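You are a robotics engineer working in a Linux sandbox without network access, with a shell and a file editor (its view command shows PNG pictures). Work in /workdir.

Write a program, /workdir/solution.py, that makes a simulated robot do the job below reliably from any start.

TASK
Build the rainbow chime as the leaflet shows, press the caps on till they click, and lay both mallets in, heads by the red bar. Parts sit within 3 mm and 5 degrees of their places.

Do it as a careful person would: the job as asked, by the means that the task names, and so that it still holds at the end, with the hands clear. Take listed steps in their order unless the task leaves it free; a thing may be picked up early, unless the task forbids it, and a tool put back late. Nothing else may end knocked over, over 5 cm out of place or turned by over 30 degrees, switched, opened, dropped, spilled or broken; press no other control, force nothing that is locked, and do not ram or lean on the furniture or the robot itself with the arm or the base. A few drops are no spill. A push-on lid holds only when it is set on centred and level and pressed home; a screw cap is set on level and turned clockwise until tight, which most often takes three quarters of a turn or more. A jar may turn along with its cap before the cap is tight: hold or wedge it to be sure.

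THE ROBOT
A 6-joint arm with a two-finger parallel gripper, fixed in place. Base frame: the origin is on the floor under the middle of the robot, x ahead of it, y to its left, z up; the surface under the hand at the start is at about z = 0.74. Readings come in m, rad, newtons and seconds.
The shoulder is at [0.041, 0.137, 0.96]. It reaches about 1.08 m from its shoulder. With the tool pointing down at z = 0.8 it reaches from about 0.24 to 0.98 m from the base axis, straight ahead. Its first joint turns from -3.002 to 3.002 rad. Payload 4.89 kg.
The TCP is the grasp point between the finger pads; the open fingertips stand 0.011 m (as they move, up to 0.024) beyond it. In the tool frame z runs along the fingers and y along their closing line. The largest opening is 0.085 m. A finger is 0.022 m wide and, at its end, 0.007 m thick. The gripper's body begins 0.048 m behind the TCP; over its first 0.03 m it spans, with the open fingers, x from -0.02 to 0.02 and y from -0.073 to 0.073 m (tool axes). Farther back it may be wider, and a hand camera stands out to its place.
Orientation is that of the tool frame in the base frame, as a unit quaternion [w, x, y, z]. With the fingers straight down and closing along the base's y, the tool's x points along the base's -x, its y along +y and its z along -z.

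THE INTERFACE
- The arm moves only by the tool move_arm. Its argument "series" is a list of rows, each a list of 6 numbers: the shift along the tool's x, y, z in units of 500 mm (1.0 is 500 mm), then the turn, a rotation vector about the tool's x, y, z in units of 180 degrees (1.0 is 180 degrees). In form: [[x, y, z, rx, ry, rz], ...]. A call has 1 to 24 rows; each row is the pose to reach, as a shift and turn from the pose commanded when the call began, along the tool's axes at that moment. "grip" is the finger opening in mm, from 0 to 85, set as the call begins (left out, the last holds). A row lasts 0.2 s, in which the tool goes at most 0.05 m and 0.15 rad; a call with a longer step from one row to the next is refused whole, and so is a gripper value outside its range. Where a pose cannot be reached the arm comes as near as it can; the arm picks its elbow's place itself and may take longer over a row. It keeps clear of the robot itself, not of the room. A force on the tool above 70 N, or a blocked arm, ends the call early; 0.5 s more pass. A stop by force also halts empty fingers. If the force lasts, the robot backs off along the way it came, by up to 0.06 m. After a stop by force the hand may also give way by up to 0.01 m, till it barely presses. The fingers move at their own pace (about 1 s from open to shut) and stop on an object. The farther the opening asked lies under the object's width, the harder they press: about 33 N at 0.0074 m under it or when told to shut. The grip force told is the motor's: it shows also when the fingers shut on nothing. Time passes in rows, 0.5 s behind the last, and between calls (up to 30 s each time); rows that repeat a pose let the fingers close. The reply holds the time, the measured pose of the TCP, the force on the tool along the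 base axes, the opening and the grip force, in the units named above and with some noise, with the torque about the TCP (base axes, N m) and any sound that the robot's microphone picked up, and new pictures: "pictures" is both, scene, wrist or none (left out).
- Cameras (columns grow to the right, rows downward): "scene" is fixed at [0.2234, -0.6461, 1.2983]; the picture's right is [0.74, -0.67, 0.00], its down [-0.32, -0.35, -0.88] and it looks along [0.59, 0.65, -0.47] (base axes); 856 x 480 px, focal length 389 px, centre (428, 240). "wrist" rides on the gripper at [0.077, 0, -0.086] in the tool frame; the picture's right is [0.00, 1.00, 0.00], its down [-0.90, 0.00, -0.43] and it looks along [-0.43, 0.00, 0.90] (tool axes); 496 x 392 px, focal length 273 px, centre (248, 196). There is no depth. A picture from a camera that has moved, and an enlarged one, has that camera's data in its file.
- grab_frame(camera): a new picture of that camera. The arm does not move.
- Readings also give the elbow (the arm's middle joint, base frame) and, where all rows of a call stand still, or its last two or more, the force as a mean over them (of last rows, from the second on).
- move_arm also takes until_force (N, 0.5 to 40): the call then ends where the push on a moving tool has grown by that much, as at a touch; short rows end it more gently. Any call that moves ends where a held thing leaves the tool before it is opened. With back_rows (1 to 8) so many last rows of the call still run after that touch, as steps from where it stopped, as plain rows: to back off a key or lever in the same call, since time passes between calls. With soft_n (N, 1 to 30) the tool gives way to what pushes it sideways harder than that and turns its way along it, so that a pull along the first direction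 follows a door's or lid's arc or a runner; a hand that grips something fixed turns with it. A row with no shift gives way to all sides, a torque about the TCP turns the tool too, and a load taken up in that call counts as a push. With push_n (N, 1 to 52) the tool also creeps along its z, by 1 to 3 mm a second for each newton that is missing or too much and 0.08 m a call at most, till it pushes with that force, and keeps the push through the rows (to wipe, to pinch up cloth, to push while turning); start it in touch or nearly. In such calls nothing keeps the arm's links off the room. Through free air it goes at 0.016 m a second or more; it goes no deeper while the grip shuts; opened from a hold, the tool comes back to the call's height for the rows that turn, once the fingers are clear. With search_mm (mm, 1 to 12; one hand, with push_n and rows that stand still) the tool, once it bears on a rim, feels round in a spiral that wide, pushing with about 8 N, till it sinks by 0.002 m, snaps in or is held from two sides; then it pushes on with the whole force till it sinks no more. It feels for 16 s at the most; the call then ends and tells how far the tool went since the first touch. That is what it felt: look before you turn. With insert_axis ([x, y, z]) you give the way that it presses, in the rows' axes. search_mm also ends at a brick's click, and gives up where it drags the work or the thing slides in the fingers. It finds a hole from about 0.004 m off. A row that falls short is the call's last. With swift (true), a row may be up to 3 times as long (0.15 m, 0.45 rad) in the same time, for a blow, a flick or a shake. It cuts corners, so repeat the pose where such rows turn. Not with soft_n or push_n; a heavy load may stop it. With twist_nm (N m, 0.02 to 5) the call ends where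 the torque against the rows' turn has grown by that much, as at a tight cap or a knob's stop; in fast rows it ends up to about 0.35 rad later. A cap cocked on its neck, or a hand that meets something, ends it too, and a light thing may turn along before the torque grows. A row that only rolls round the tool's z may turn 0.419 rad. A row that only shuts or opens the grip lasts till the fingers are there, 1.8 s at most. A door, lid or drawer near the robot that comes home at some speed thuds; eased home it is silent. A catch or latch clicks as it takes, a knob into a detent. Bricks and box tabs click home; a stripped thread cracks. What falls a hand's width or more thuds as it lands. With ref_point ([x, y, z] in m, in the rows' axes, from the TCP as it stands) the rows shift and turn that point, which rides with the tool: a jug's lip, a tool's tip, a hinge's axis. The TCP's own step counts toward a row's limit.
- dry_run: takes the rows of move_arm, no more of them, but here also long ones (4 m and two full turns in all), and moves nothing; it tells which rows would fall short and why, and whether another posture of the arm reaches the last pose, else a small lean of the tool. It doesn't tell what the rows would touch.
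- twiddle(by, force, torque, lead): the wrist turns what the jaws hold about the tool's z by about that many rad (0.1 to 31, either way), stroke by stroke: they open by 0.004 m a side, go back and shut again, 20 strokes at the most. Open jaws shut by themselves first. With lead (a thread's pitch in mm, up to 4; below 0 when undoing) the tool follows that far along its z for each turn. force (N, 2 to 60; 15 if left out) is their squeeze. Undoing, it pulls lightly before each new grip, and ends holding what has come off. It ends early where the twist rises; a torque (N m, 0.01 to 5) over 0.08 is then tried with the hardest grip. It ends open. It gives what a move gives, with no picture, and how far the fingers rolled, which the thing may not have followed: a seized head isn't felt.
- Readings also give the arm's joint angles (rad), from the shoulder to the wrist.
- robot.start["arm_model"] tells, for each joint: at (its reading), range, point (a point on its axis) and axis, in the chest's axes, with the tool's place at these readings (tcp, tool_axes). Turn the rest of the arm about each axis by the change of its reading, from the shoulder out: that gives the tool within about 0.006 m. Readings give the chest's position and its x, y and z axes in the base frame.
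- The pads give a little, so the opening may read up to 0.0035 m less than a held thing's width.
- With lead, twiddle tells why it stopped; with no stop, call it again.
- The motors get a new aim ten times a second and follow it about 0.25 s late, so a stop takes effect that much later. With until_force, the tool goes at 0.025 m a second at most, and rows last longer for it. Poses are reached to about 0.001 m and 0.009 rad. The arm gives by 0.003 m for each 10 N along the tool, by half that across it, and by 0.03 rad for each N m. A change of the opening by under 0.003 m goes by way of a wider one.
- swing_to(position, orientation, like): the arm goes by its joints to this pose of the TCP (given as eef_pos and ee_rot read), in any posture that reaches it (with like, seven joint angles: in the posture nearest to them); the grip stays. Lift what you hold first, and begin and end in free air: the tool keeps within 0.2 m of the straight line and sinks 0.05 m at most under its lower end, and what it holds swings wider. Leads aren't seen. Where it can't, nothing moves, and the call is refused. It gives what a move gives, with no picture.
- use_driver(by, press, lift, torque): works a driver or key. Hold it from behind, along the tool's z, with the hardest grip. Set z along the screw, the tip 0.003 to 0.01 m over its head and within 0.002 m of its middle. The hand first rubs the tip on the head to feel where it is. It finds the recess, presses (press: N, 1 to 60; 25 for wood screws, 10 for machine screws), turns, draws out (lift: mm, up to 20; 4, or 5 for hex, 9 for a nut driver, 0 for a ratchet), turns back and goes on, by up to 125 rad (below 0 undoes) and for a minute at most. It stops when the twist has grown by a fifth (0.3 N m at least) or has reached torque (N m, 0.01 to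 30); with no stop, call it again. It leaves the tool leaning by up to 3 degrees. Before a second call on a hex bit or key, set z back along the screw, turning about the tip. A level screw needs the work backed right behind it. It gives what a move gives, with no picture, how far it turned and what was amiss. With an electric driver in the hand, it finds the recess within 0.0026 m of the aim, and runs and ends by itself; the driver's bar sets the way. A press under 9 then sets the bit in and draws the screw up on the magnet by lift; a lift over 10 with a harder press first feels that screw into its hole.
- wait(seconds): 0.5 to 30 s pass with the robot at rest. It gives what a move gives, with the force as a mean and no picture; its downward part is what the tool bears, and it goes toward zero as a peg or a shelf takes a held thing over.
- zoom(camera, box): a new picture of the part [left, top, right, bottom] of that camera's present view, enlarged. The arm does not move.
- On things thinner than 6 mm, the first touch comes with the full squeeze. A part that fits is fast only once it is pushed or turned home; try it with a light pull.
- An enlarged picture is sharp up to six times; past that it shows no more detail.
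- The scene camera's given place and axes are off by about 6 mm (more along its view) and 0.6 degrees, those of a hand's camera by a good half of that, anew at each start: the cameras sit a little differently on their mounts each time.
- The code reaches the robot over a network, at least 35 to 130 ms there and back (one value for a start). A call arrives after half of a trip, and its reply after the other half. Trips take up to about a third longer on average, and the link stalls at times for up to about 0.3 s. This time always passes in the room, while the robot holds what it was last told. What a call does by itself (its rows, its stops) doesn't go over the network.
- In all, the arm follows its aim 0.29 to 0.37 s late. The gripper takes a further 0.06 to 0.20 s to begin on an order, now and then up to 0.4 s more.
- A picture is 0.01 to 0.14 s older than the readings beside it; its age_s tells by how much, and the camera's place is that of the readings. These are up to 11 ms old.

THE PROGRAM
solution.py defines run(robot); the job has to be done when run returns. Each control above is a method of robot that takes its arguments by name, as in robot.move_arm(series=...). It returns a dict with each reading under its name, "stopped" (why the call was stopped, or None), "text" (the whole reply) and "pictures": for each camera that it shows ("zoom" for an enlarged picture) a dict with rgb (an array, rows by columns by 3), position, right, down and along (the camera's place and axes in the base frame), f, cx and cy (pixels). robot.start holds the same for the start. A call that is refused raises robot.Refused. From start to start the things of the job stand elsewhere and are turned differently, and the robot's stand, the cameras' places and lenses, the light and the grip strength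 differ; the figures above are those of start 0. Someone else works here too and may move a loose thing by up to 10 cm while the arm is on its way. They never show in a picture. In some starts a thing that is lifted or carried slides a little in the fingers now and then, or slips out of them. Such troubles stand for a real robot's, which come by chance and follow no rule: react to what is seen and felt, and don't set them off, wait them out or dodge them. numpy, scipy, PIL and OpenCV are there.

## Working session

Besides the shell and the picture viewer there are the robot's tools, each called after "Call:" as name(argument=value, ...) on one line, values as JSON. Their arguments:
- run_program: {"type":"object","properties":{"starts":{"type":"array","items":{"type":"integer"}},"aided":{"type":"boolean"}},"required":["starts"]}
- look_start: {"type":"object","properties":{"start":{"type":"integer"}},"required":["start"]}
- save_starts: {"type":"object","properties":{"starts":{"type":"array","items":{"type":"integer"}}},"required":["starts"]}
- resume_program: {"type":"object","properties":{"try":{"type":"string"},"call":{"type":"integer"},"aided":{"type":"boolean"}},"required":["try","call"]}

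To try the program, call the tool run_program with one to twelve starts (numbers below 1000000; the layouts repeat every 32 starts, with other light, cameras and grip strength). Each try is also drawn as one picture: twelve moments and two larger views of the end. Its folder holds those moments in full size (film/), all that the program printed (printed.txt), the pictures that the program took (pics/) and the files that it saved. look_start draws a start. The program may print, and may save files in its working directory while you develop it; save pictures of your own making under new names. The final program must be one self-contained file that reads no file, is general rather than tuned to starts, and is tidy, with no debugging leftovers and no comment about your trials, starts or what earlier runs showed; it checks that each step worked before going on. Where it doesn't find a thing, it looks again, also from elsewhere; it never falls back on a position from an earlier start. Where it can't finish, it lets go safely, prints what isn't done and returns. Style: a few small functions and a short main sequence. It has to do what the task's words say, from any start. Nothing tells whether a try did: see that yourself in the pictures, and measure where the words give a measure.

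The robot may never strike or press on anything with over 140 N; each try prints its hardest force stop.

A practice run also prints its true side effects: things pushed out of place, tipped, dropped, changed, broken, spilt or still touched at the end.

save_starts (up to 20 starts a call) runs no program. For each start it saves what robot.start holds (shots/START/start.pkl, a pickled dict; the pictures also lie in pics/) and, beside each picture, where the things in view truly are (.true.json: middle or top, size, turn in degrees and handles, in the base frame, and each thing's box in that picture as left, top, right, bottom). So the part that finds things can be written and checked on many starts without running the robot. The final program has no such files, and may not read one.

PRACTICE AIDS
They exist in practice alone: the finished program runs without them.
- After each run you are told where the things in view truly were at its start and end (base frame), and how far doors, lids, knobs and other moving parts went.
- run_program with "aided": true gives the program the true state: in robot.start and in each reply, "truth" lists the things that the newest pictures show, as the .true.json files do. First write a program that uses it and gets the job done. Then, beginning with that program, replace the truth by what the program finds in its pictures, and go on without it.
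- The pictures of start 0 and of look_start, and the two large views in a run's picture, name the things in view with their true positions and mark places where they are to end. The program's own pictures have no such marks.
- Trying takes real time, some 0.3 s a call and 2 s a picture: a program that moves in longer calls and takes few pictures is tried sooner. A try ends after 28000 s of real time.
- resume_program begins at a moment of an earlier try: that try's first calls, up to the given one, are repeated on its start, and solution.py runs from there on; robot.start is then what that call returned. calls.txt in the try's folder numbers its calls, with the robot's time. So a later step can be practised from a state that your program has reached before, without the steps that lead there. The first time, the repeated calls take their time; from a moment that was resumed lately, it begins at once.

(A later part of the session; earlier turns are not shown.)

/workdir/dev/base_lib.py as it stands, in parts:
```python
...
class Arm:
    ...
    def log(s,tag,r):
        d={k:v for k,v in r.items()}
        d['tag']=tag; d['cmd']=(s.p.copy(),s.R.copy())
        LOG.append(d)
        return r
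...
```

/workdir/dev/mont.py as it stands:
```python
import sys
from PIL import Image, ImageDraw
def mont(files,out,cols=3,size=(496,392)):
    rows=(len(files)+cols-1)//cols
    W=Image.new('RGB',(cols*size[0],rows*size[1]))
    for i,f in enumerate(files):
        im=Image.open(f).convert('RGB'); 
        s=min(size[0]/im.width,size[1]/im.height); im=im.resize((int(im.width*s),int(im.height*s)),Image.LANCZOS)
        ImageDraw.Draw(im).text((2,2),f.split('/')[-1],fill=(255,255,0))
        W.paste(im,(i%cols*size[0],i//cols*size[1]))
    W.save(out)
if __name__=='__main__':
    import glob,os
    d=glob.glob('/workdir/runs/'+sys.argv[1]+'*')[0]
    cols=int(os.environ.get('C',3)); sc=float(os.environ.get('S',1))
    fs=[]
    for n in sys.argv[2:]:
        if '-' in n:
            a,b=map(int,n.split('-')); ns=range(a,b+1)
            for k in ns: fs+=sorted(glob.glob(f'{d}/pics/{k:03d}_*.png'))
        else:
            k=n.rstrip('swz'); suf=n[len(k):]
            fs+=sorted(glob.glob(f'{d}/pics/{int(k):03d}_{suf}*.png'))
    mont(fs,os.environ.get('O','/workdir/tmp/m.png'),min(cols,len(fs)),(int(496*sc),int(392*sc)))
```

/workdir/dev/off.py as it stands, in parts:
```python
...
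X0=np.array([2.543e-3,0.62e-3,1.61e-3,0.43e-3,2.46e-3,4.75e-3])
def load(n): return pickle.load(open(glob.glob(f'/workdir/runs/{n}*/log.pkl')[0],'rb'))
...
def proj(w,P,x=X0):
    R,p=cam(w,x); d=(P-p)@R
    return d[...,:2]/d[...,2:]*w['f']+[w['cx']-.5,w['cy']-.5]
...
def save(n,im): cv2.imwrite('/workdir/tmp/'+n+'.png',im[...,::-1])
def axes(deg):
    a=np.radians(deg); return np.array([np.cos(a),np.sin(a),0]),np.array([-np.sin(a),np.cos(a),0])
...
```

View /workdir/tmp/m.png

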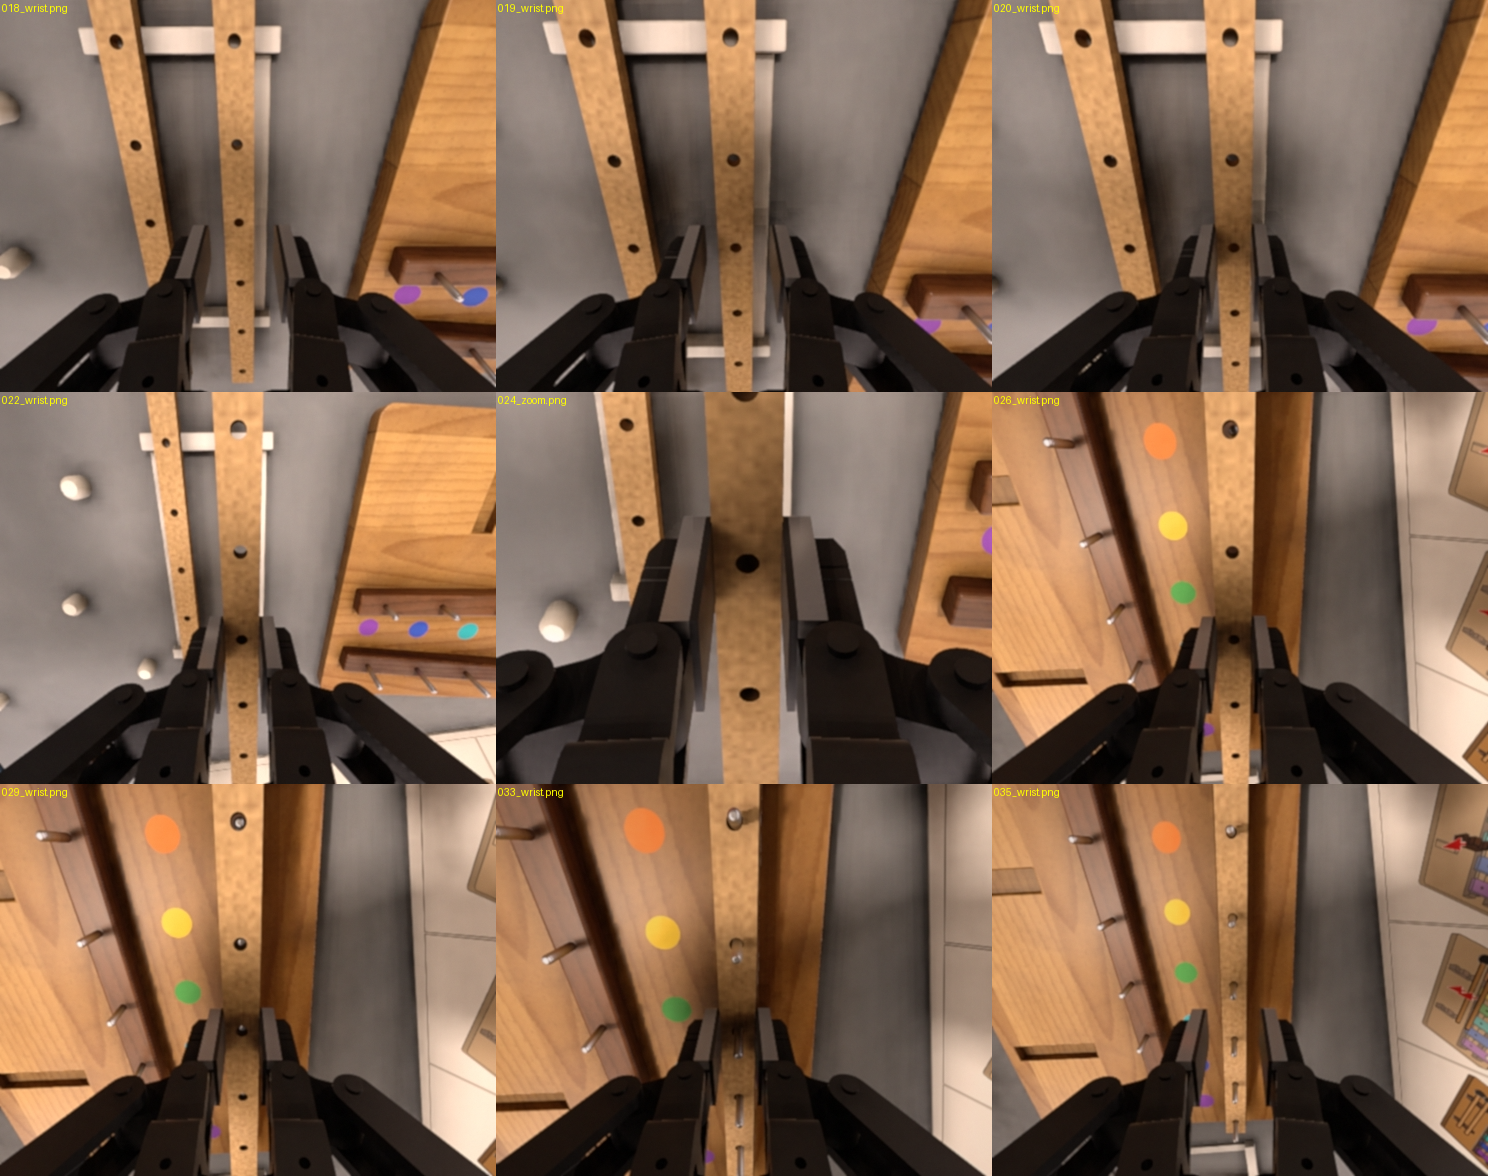

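View /workdir/tmp/m2.png

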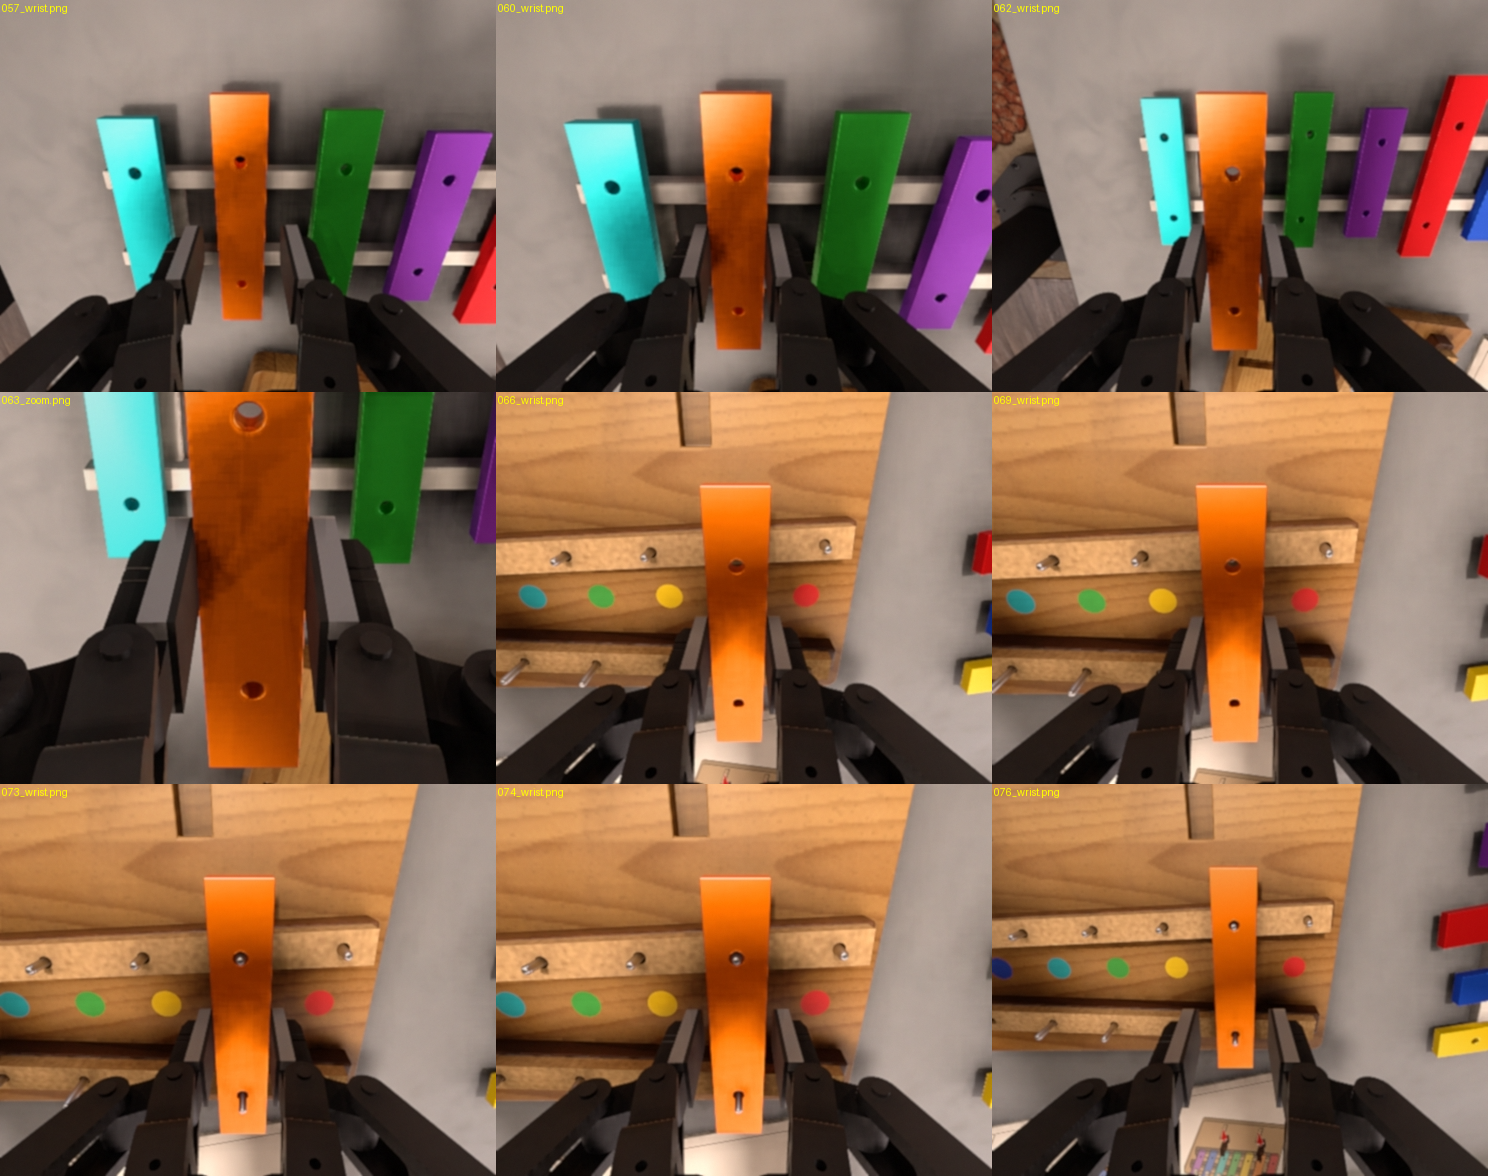

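```bash
cd /workdir; python dev/mont.py 007 97 99 101 102 103 105 116 117 118w; O=tmp/m2.png python dev/mont.py 007 142 146 148 150 159w 180 184 187 208w
```

```text
(no output)
```

View /workdir/tmp/m.png

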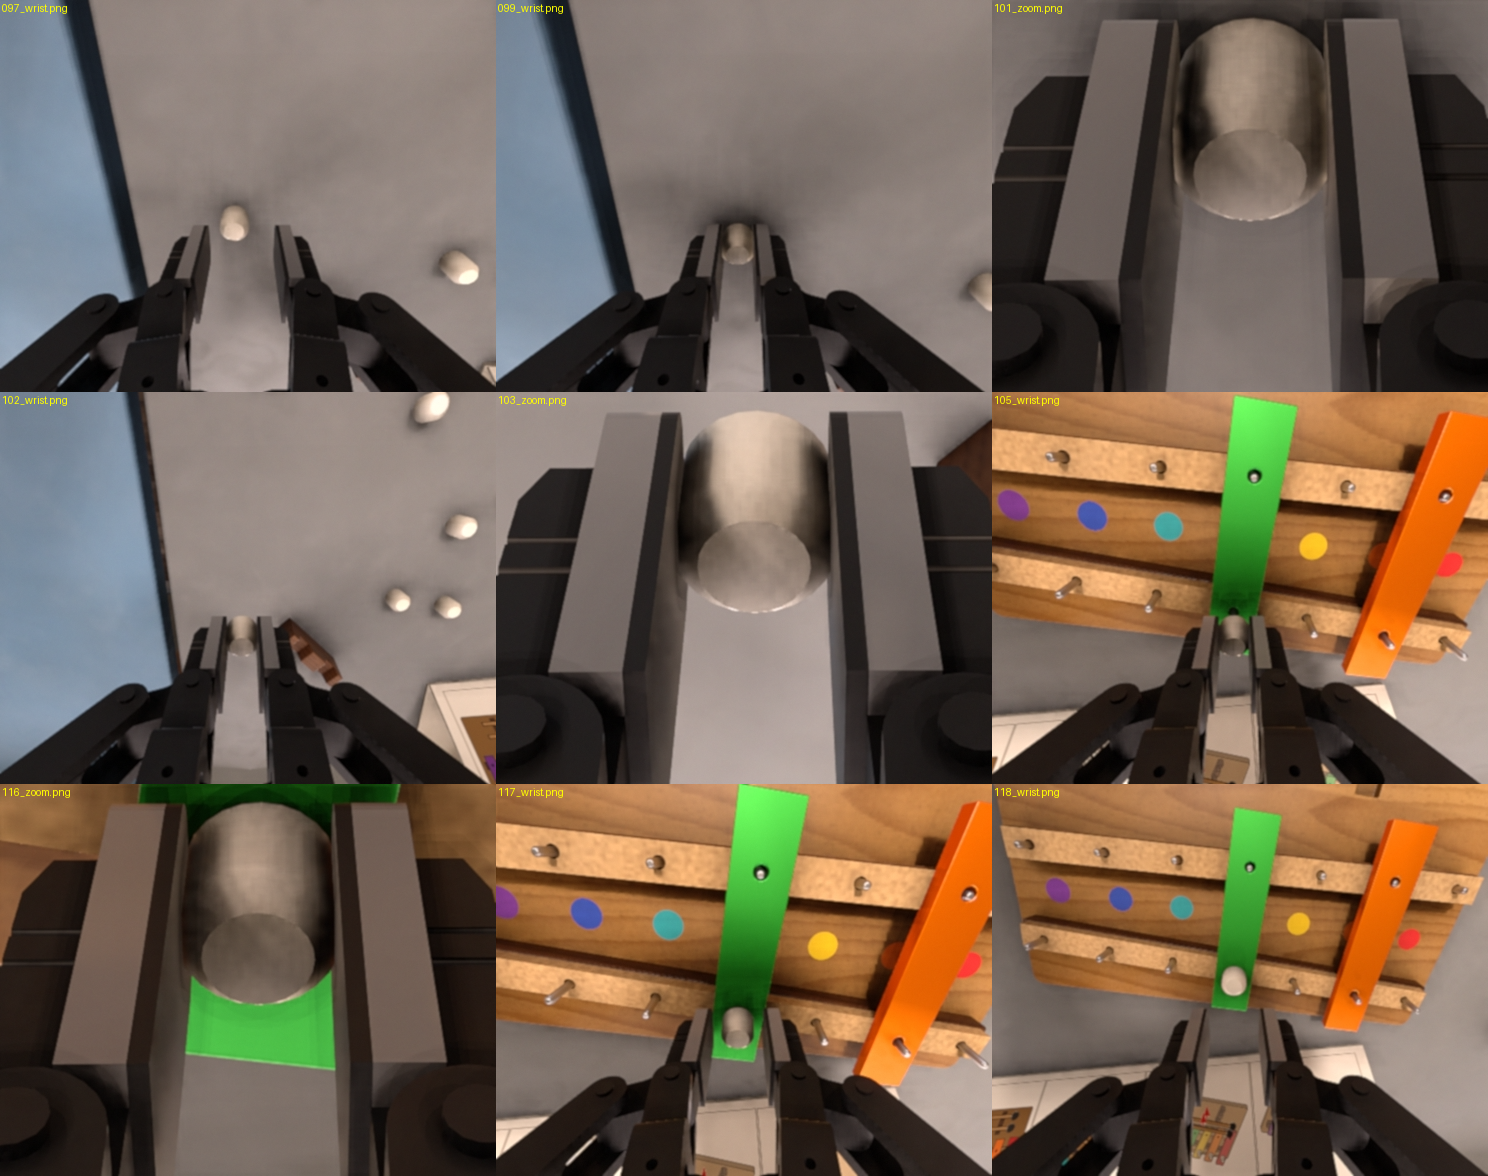

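View /workdir/tmp/m2.png

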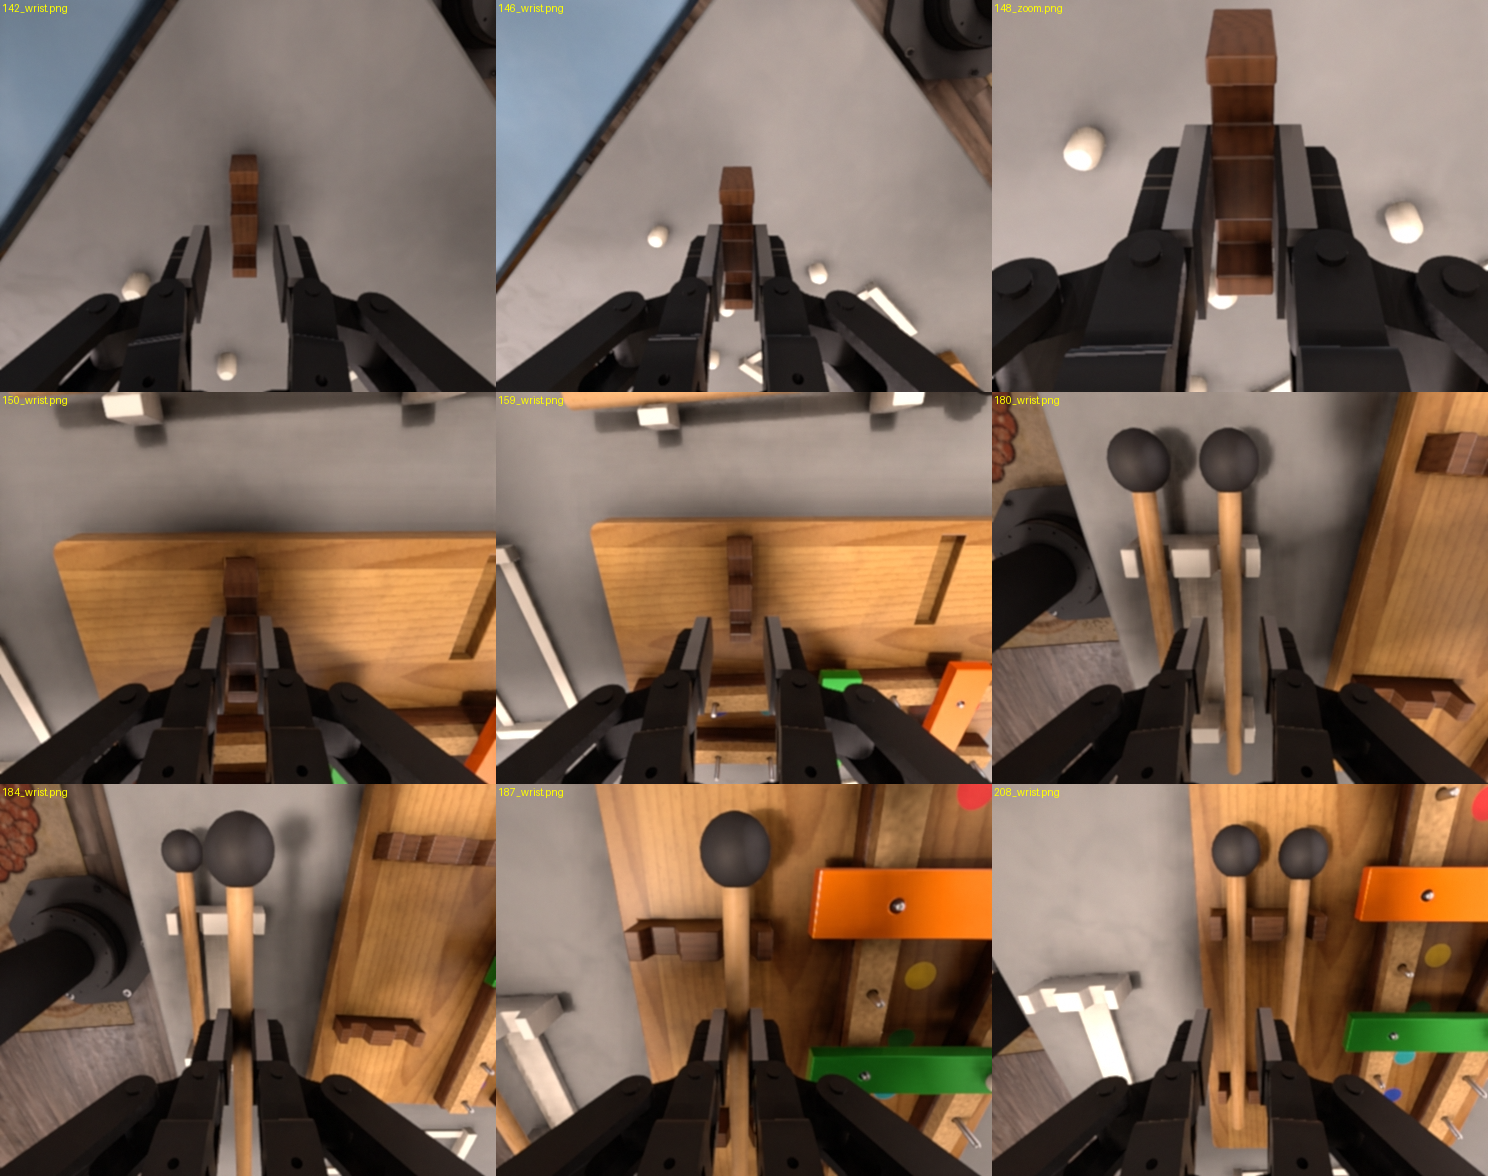

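```bash
cd /workdir; ls shots/0 shots/0/pics; python - <<'E'
import pickle,glob,json,numpy as np
L=pickle.load(open('runs/006_start1/log.pkl','rb'))
r=[x for x in L if x['tag']=='survey'][7]
print([k for k in r]); 
for t in r['truth'][:40]: print(t)
print({k:v for k,v in r['pictures']['wrist'].items() if k!='rgb'})
print(L[0]['arm_model'])
E
```

```text
shots/0:
pics
start.pkl

shots/0/pics:
000_scene.json
000_scene.png
000_scene.true.json
000_wrist.json
000_wrist.png
000_wrist.true.jsonTraceback (most recent call last):
  File "<stdin>", line 3, in <module>
IndexError: list index out of range
```

```bash
cd /workdir; cat dev/ex4.py | head -30; python - <<'E'
import pickle,glob,json,numpy as np
L=pickle.load(open('runs/006_start1/log.pkl','rb'))
print([(x['tag'],list(x['pictures'])) for x in L])
r=[x for x in L if x['tag']=='survey' and x['pictures']][-3]
print([k for k in r]); 
for t in r['truth'][:40]: print(t)
print({k:v for k,v in r['pictures']['wrist'].items() if k!='rgb'})
print(L[0]['arm_model'])
E
```

```text
def run(robot):
    a=Arm(robot); a.log('start',robot.start)
    try:
        for r,az in [(.5,-35),(.5,0),(.5,35),(.78,28),(.78,0),(.78,-28)]:
            t=np.radians(az)
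            a.go([r*np.cos(t),r*np.sin(t),1.06],ori(az),pictures='wrist',tag='survey',hold=1)
        b=[t for t in a.last['truth'] if t['name']=='chime base']
        if b:
            c=b[0]['centre']
            a.go([c[0]-.02,c[1]-.1,.97],ori(0,15),pictures='wrist',tag='leaf',hold=1)
            a.go([c[0]-.02,c[1]-.1,.90],ori(0,35),pictures='wrist',tag='leaf',hold=1)
            if abs(c[0]-.759)<.002:
                a.go([.85,.02,.88],ori(-10,35),pictures='wrist',tag='leaf',hold=2)
                a.zoom([124,60,372,256])
    finally: dump()
[('start', ['scene', 'wrist']), ('survey', ['wrist']), ('survey', ['wrist']), ('survey', ['wrist']), ('survey', ['wrist']), ('survey', ['wrist']), ('survey', ['wrist']), ('leaf', ['wrist']), ('leaf', ['wrist'])]
['stopped', 'text', 'clock', 'eef_pos', 'ee_rot', 'ft_force', 'moment', 'width', 'grip_force', 'joint angles', 'elbow', "joints allow a turn about the tool's z of", 'chest position', 'chest axes', 'truth', 'pictures', 'tag', 'cmd']
{'name': 'chime base', 'centre': [0.766, 0.028, 0.769], 'size': [0.31, 0.23, 0.057], 'yaw': -86.0, 'tilt': 0, 'foot_top_z': [0.74, 0.797]}
{'name': 'cork strip', 'centre': [0.723, -0.177, 0.754], 'size': [0.28, 0.016, 0.008], 'yaw': 1.0, 'tilt': 0, 'foot_top_z': [0.75, 0.758]}
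{'name': 'cork strip', 'centre': [0.724, -0.224, 0.754], 'size': [0.28, 0.016, 0.008], 'yaw': 1.0, 'tilt': 0, 'foot_top_z': [0.75, 0.758]}
{'name': 'red chime bar', 'centre': [0.764, 0.316, 0.754], 'size': [0.141, 0.025, 0.008], 'yaw': -104.0, 'tilt': 0, 'foot_top_z': [0.75, 0.758]}
{'name': 'orange chime bar', 'centre': [0.618, 0.351, 0.754], 'size': [0.135, 0.025, 0.008], 'yaw': -104.0, 'tilt': 0, 'foot_top_z': [0.75, 0.758]}
{'name': 'yellow chime bar', 'centre': [0.861, 0.292, 0.754], 'size': [0.128, 0.025, 0.008], 'yaw': -104.0, 'tilt': 0, 'foot_top_z': [0.75, 0.758]}
{'name': 'green chime bar', 'centre': [0.667, 0.34, 0.754], 'size': [0.121, 0.025, 0.008], 'yaw': -104.0, 'tilt': 0, 'foot_top_z': [0.75, 0.758]}
{'name': 'teal chime bar', 'centre': [0.57, 0.363, 0.754], 'size': [0.115, 0.025, 0.008], 'yaw': -104.0, 'tilt': 0, 'foot_top_z': [0.75, 0.758]}
{'name': 'blue chime bar', 'centre': [0.813, 0.304, 0.754], 'size': [0.108, 0.025, 0.008], 'yaw': -104.0, 'tilt': 0, 'foot_top_z': [0.75, 0.758]}
{'name': 'purple chime bar', 'centre': [0.716, 0.328, 0.754], 'size': [0.101, 0.025, 0.008], 'yaw': -104.0, 'tilt': 0, 'foot_top_z': [0.75, 0.758]}
{'name': 'mallet cradle', 'centre': [0.859, -0.352, 0.754], 'size': [0.014, 0.064, 0.028], 'yaw': 50.0, 'tilt': 0, 'foot_top_z': [0.74, 0.767]}
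{'name': 'mallet cradle', 'centre': [0.746, -0.461, 0.754], 'size': [0.014, 0.064, 0.028], 'yaw': 47.0, 'tilt': 0, 'foot_top_z': [0.74, 0.767]}
{'name': 'chime mallet', 'centre': [0.564, -0.002, 0.764], 'size': [0.215, 0.024, 0.025], 'yaw': -86.0, 'tilt': 15, 'foot_top_z': [0.749, 0.779]}
{'name': 'chime mallet', 'centre': [0.601, 0.0, 0.764], 'size': [0.215, 0.024, 0.025], 'yaw': -86.0, 'tilt': 15, 'foot_top_z': [0.749, 0.779]}
{'name': 'pin cap', 'centre': [0.86, -0.288, 0.747], 'size': [0.015, 0.015, 0.015], 'yaw': 79.0, 'tilt': 0, 'foot_top_z': [0.74, 0.755]}
{'name': 'pin cap', 'centre': [0.854, -0.415, 0.747], 'size': [0.015, 0.015, 0.015], 'yaw': -147.0, 'tilt': 0, 'foot_top_z': [0.74, 0.755]}
{'position': array([0.6216, 0.3284, 1.1524]), 'right': array([-0.4671,  0.8842,  0.001 ]), 'down': array([0.7998, 0.422 , 0.4269]), 'along': array([ 0.3771,  0.2001, -0.9043]), 'f': 273.2, 'cx': 248.0, 'cy': 196.0, 'age_s': 0.038}
{'at': [-1.14441, -0.26337, 0.0, 1.94918, 1.68651, 1.57149, -1.14563], 'range': [[-2.96706, 2.96706], [-1.65806, 1.95477], [0.0, 0.0], [0.03491, 2.86234], [-1.15192, 4.76475], [-2.96706, 2.96706], [-3.05433, 3.05433]], 'point': [[0.06, 0.0, 0.0], [0.1856, 0.0571, 0.0], [0.1856, 0.0571, 0.0], [0.0206, 0.1036, 0.4103], [0.1817, -0.2509, 0.3654], [0.2973, -0.1984, 0.3654], [0.3386, -0.2895, 0.2655]], 'axis': [[0.0, 0.0, 1.0], [0.9104, 0.4136, 0.0], [0.0, 0.0, 0.0], [0.9104, 0.4136, 0.0], [-0.9104, -0.4136, 0.0], [-0.4136, 0.9105, -0.0008], [-0.0003, -0.001, -1.0]], 'slides': [False, False, False, False, False, False, False], 'tcp': [0.3386, -0.2897, 0.1234], 'tool_axes': [[-1.0, -0.0012, 0.0003], [-0.0012, 1.0, -0.001], [-0.0003, -0.001, -1.0]]}
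```

```bash
cd /workdir; python - <<'E'
import pickle,glob,json,numpy as np
for s in range(16):
    T=[]
    for f in glob.glob(f'shots/{s}/pics/*.true.json'):
        j=json.load(open(f)); T+= j if isinstance(j,list) else j.get('things',j)
    for d in glob.glob(f'runs/006_start{s}/log.pkl'):
        for r in pickle.load(open(d,'rb')): T+=r.get('truth',[])
    U={}
    for t in T: U[(t['name'],tuple(t.get('centre',[0])[:2]))]=t
    T=list(U.values())
    if s==1: print(sorted(set(t['name'] for t in T)))
    b=[t for t in T if t['name']=='chime base']
    lf=[t for t in T if 'leaflet' in t['name']]
    def rr(n): 
        v=[np.hypot(t['centre'][0]-.06,t['centre'][1]) for t in T if n in t['name']]
        return f"{len(v)}:{min(v):.2f}-{max(v):.3f}" if v else '-'
    S=pickle.load(open(f'shots/{s}/start.pkl','rb'))
    print(s,b and (b[0]['centre'][:2],b[0]['yaw'],b[0]['foot_top_z'][0]),'bar',rr('chime bar'),'cap',rr('pin cap'),'crad',rr('cradle'),'strip',rr('cork'),'mal',rr('chime mallet'),S['chest position'],S['arm_model']['point'][0],S['eef_pos'])
    print('     ',[(t['centre'],t['size'],t['yaw']) for t in lf])
E
```

```text
0 ([0.759, 0.169], -98.0, 0.74) bar 7:0.71-0.964 cap 2:0.84-0.849 crad 2:0.64-0.903 strip 2:0.66-0.665 mal 2:0.50-0.537 [-0.0, -0.0002, 0.9599] [0.06, 0.0, 0.0] [0.5376, 0.2013, 1.0494]
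      []
['blue chime bar', 'chime base', 'chime mallet', 'cork strip', 'green chime bar', 'mallet cradle', 'orange chime bar', 'pin cap', 'purple chime bar', 'red chime bar', 'teal chime bar', 'yellow chime bar']
1 ([0.766, 0.028], -86.0, 0.74) bar 7:0.63-0.853 cap 2:0.85-0.896 crad 2:0.83-0.873 strip 2:0.69-0.701 mal 2:0.50-0.541 [-0.0002, -0.0001, 0.9598] [0.06, 0.0, 0.0] [0.3389, -0.2893, 1.0834]
      []
2 ([0.769, 0.124], 88.0, 0.74) bar 7:0.66-0.936 cap 4:0.74-0.981 crad 2:0.58-0.823 strip 2:0.69-0.706 mal 2:0.54-0.572 [-0.0, -0.0001, 0.9598] [0.06, 0.0, 0.0] [0.547, 0.1334, 0.9905]
      []
3 ([0.725, 0.091], -89.0, 0.74) bar 7:0.67-0.902 cap 4:0.58-0.926 crad 2:0.49-0.641 strip 2:0.63-0.645 mal 2:0.45-0.482 [0.0001, -0.0, 0.96] [0.06, 0.0, 0.0] [0.3916, -0.2009, 1.0337]
      []
4 ([0.721, 0.092], -80.0, 0.74) bar 7:0.61-0.857 cap 3:0.71-0.947 crad 2:0.52-0.648 strip 2:0.63-0.643 mal 2:0.44-0.478 [0.0002, -0.0001, 0.96] [0.06, 0.0, 0.0] [0.4435, -0.2945, 1.0046]
      []
5 ([0.816, 0.118], -80.0, 0.74) bar 7:0.68-0.948 cap 3:0.88-0.938 crad 2:0.51-1.018 strip 2:0.72-0.722 mal 2:0.56-0.593 [0.0001, -0.0001, 0.96] [0.06, 0.0, 0.0] [0.4139, 0.4416, 0.9883]
      []
6 ([0.745, 0.08], -92.0, 0.74) bar 7:0.61-0.897 cap 2:0.63-0.804 crad 2:0.51-0.734 strip 2:0.73-0.742 mal 2:0.48-0.518 [-0.0002, 0.0, 0.96] [0.06, 0.0, 0.0] [0.3862, -0.3276, 1.0266]
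      []
7 ([0.78, 0.098], -101.0, 0.74) bar 7:0.67-0.900 cap 2:0.83-0.937 crad 2:0.57-0.682 strip 2:0.66-0.672 mal 2:0.49-0.529 [-0.0, 0.0001, 0.9599] [0.06, 0.0, 0.0] [0.5274, 0.1895, 1.0879]
      []
8 ([0.738, 0.124], -92.0, 0.74) bar 7:0.62-0.842 cap 5:0.66-0.783 crad 2:0.55-0.583 strip 2:0.61-0.623 mal 2:0.43-0.463 [0.0, 0.0001, 0.9601] [0.06, 0.0, 0.0] [0.4747, 0.4272, 1.0852]
      []
9 ([0.788, -0.06], -91.0, 0.74) bar 7:0.66-0.907 cap 2:0.92-1.048 crad 2:0.68-0.793 strip 2:0.75-0.769 mal 2:0.52-0.559 [-0.0, 0.0001, 0.9602] [0.06, 0.0, 0.0] [0.5128, -0.1251, 1.0676]
      []
10 ([0.778, -0.014], -93.0, 0.74) bar 7:0.60-0.858 cap - crad 2:0.72-0.895 strip 2:0.67-0.690 mal 2:0.49-0.528 [0.0001, -0.0, 0.9603] [0.06, 0.0, 0.0] [0.402, 0.2586, 1.0268]
      []
11 ([0.839, 0.114], 89.0, 0.74) bar 7:0.74-0.979 cap 5:0.70-0.967 crad 2:0.61-0.723 strip 2:0.76-0.770 mal 2:0.60-0.632 [0.0001, 0.0002, 0.96] [0.06, 0.0, 0.0] [0.5559, -0.0719, 1.0673]
      []
12 ([0.853, 0.004], -92.0, 0.74) bar 7:0.60-0.896 cap 4:0.87-0.978 crad 2:0.67-0.789 strip 2:0.76-0.774 mal 2:0.59-0.630 [-0.0001, -0.0001, 0.96] [0.06, 0.0, 0.0] [0.4778, -0.4069, 1.0204]
      []
13 ([0.696, -0.023], -92.0, 0.74) bar 7:0.55-0.841 cap 2:0.84-0.906 crad 2:0.66-0.690 strip 2:0.62-0.637 mal 2:0.45-0.484 [0.0, -0.0, 0.9601] [0.06, 0.0, 0.0] [0.4729, -0.1814, 1.0441]
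      []
14 ([0.892, 0.017], -96.0, 0.74) bar 7:0.67-0.960 cap 5:0.84-1.009 crad 2:0.75-0.885 strip 2:0.81-0.825 mal 2:0.59-0.624 [-0.0001, -0.0, 0.9602] [0.06, 0.0, 0.0] [0.5903, -0.2437, 0.9833]
      []
15 ([0.759, 0.005], -88.0, 0.74) bar 7:0.64-0.941 cap 2:0.81-0.919 crad 2:0.60-0.689 strip 2:0.63-0.652 mal 2:0.49-0.527 [-0.0, 0.0002, 0.9601] [0.06, 0.0, 0.0] [0.5158, -0.3631, 1.0048]
      []
```

```bash
cd /workdir; python - <<'E'
import sys; sys.path.insert(0,'dev')
from off import *
ims=[]
for s in (0,1,2,3,4,5,8,9,11,12,13,14):
    L=pickle.load(open(f'runs/006_start{s}/log.pkl','rb'))
    P=[r['pictures']['wrist'] for r in L if r['tag']=='survey' and r['pictures']]
    im=P[[5,4,3][len(ims)%3]]['rgb'].copy(); cv2.putText(im,str(s),(3,15),0,.5,(255,255,0)); ims.append(im)
save('m',np.vstack([np.hstack(ims[i:i+3]) for i in range(0,12,3)]))
E
```

```text
(no output)
```

View /workdir/tmp/m.png

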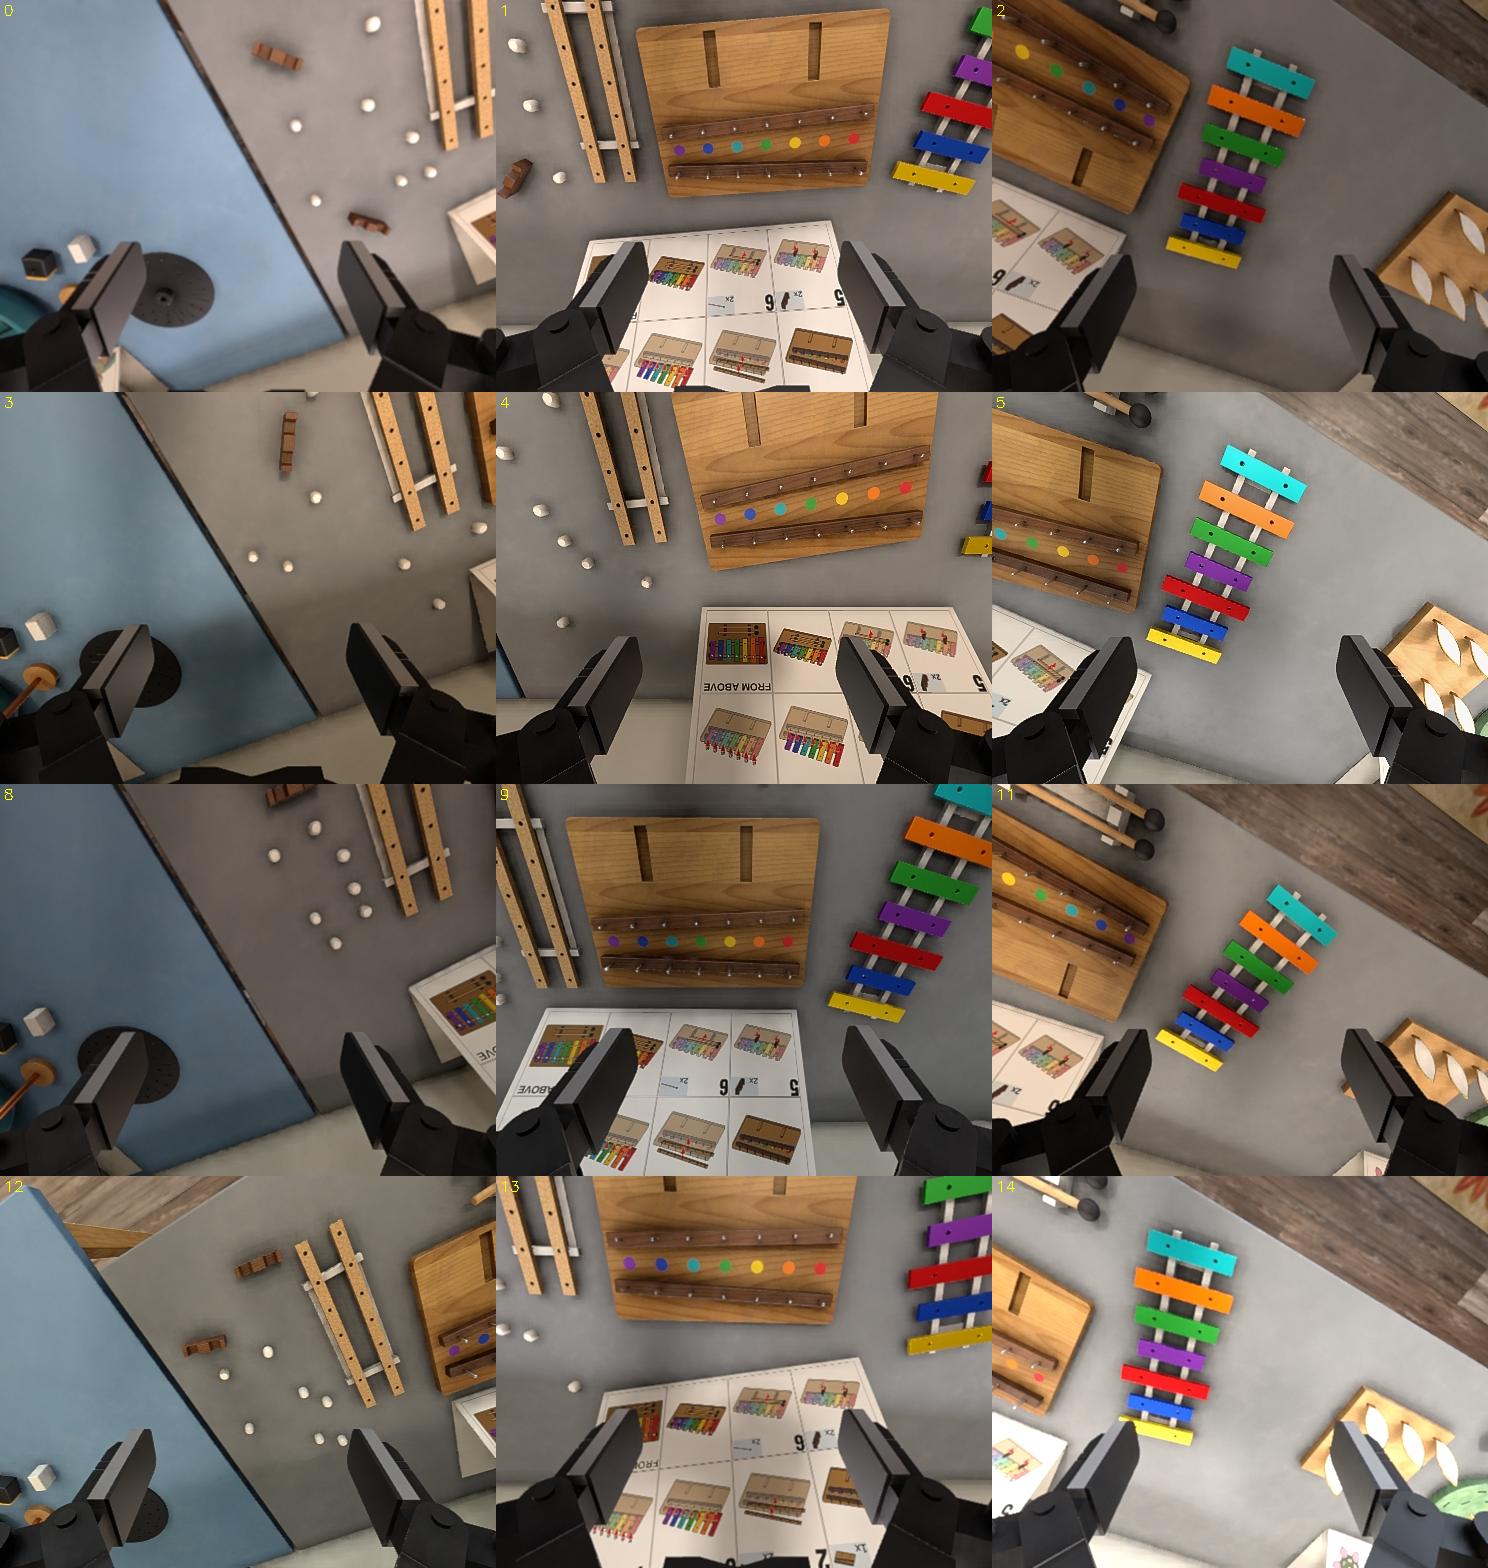

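```bash
cd /workdir; cat > dev/col.py <<'E'
import sys; sys.path.insert(0,'dev')
from off import *
import collections
S=collections.defaultdict(list)
for s in (0,1,2,3,4,5,8,9,11,12,13,14):
    L=pickle.load(open(f'runs/006_start{s}/log.pkl','rb'))
    out=[]
    for r in L:
        if r['tag']!='survey' or not r['pictures']: continue
        w=r['pictures']['wrist']; im=cv2.GaussianBlur(w['rgb'].astype(np.float32),(0,0),.7)
        top=im[:230].reshape(-1,3); mx=top.max(1); sat=(mx-top.min(1))/(mx+1)
        g=np.median(top[(sat<.2)&(mx>30)],axis=0); out.append(g)
        n=im/g; hsv=cv2.cvtColor(n,cv2.COLOR_RGB2HSV)
        for t in r['truth']:
            c=np.array(t['centre']); a,b=axes(t['yaw']); nm=t['name']
            if 'bar' in nm: P=[c+a*k+Z*.004 for k in(-.045,-.02,0,.02,.045)]
            elif 'cork' in nm: P=[c+a*k+Z*.004 for k in(-.105,-.063,-.02,.02,.063,.105)]
            elif 'cradle' in nm: P=[c+b*k for k in(-.02,0,.02)]
            elif 'base' in nm: P=[c+a*k+b*j-Z*.011 for k in(-.13,-.1,0,.1,.13) for j in(-.09,-.05)]
            elif 'cap' in nm: P=[c]
            elif 'mallet' in nm: P=[c+a*k for k in(-.03,0,.03,.08)]
            else: continue
            for k,p in enumerate(P):
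                u,v=np.round(proj(w,p,X0*0)).astype(int)
                if 5<u<490 and 5<v<235:
                    win=hsv[v-3:v+4,u-3:u+4].reshape(-1,3)
                    key=win[:,2] if 'cap' in nm else win[:,1]
                    o=np.argsort(-key)[len(key)//4]
                    S[nm].append(win[o])
            if nm=='chime mallet':
                u,v=np.round(proj(w,c-a*.095,X0*0)).astype(int)
                if 5<u<490 and 5<v<235: S['head'].append(hsv[v,u])
    out=np.array(out); print(s,np.round(out[:,1]),np.round(out[:,0]/out[:,1],2),np.round(out[:,2]/out[:,1],2))
for k,v in S.items():
    v=np.array(v); h=(v[:,0]+40)%360-40
    q=[1,10,50,90,99]
    print(f'{k:18s}',len(v),'H',np.percentile(h,q).round(0),'S',np.percentile(v[:,1],q).round(2),'V',np.percentile(v[:,2],q).round(2))
E
python dev/col.py
```

```text
0 [150. 137. 116. 155. 133. 152.] [1.1  1.1  1.11 1.1  1.1  1.08] [0.95 0.94 0.93 0.94 0.95 0.96]
1 [122. 121. 112. 127. 115. 125.] [1.08 1.08 1.08 1.08 1.08 1.08] [0.94 0.94 0.94 0.94 0.94 0.94]
2 [ 97.  88.  75.  92.  93. 119.] [1.1  1.1  1.09 1.09 1.11 1.03] [0.92 0.92 0.93 0.93 0.92 0.93]
3 [114. 143. 127. 117. 113. 129.] [0.99 1.1  1.1  1.1  1.1  0.96] [0.95 0.89 0.88 0.89 0.89 0.96]
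4 [141. 124. 108. 136. 119. 133.] [1.06 1.07 1.08 1.07 1.07 1.04] [0.93 0.92 0.91 0.92 0.92 0.93]
5 [136. 130. 129. 154. 127. 153.] [1.09 1.07 1.05 1.03 1.03 1.02] [0.93 0.93 0.95 0.96 0.96 0.98]
8 [ 89.  88.  81. 102.  77.  85.] [1.12 1.12 1.11 1.1  1.1  1.1 ] [0.91 0.91 0.91 0.92 0.92 0.92]
9 [104. 105. 113. 113.  86. 103.] [1.06 1.03 1.02 1.02 1.03 1.03] [0.94 0.96 0.97 0.97 0.96 0.96]
11 [133. 109. 119. 129. 122. 143.] [1.07 1.08 1.08 1.08 1.07 1.03] [0.93 0.92 0.92 0.92 0.92 0.93]
12 [104. 101. 101. 107.  88. 115.] [1.05 1.05 1.04 1.05 1.05 1.05] [0.9  0.9  0.91 0.9  0.9  0.9 ]
13 [113. 111. 110. 148. 126. 122.] [1.04 1.04 1.04 1.04 1.04 1.03] [0.98 0.97 0.97 0.97 0.97 0.98]
14 [174. 172. 148. 180. 145. 182.] [1.03 1.02 1.02 1.03 1.04 1.03] [0.97 0.97 0.98 0.96 0.96 0.96]
cork strip         346 H [28. 31. 33. 35. 52.] S [0.32 0.42 0.45 0.53 0.62] V [0.47 1.19 1.55 1.71 1.85]
mallet cradle      126 H [19. 21. 23. 24. 26.] S [0.38 0.48 0.6  0.72 0.78] V [0.22 0.34 0.63 0.88 1.06]
chime base         268 H [30. 32. 33. 35. 39.] S [0.46 0.49 0.55 0.6  0.67] V [0.94 1.18 1.44 1.68 1.92]
chime mallet       206 H [30. 31. 32. 34. 36.] S [0.2  0.36 0.44 0.48 0.51] V [0.61 1.09 1.5  1.71 1.81]
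head               57 H [-37. -17.  21. 269. 318.] S [0.03 0.04 0.07 0.16 0.23] V [0.15 0.23 0.37 0.55 0.61]
red chime bar      83 H [-1. -1. -0.  0.  0.] S [0.86 0.89 0.92 0.95 0.95] V [0.93 1.04 1.3  1.49 1.6 ]
orange chime bar   108 H [24. 26. 28. 31. 34.] S [0.62 0.78 0.98 0.99 1.  ] V [1.11 1.47 1.65 2.21 2.37]
green chime bar    94 H [117. 118. 120. 123. 125.] S [0.65 0.67 0.73 0.77 0.79] V [0.62 0.91 1.07 1.34 1.8 ]
teal chime bar     109 H [180. 181. 182. 183. 183.] S [0.81 0.84 0.9  0.93 0.94] V [1.04 1.1  1.37 1.64 1.81]
blue chime bar     76 H [221. 222. 223. 225. 226.] S [0.81 0.85 0.89 0.92 0.93] V [0.79 0.99 1.2  1.48 1.63]
purple chime bar   85 H [279. 280. 282. 284. 285.] S [0.67 0.68 0.73 0.77 0.78] V [0.71 0.91 1.07 1.26 1.32]
pin cap            34 H [ 20.  30.  47. 210. 221.] S [0.01 0.02 0.06 0.14 0.25] V [0.77 0.95 1.53 1.9  2.1 ]
yellow chime bar   66 H [47. 48. 50. 51. 51.] S [0.96 0.98 0.99 1.   1.  ] V [1.1  1.28 1.59 2.   2.1 ]
mallet rest        15 H [27. 29. 32. 34. 35.] S [0.06 0.08 0.16 0.2  0.23] V [0.79 0.86 1.18 1.52 1.55]
bar rest           30 H [ -1.  -0. 120. 285. 290.] S [0.06 0.08 0.71 0.91 0.94] V [0.29 0.41 1.   1.33 1.42]
```

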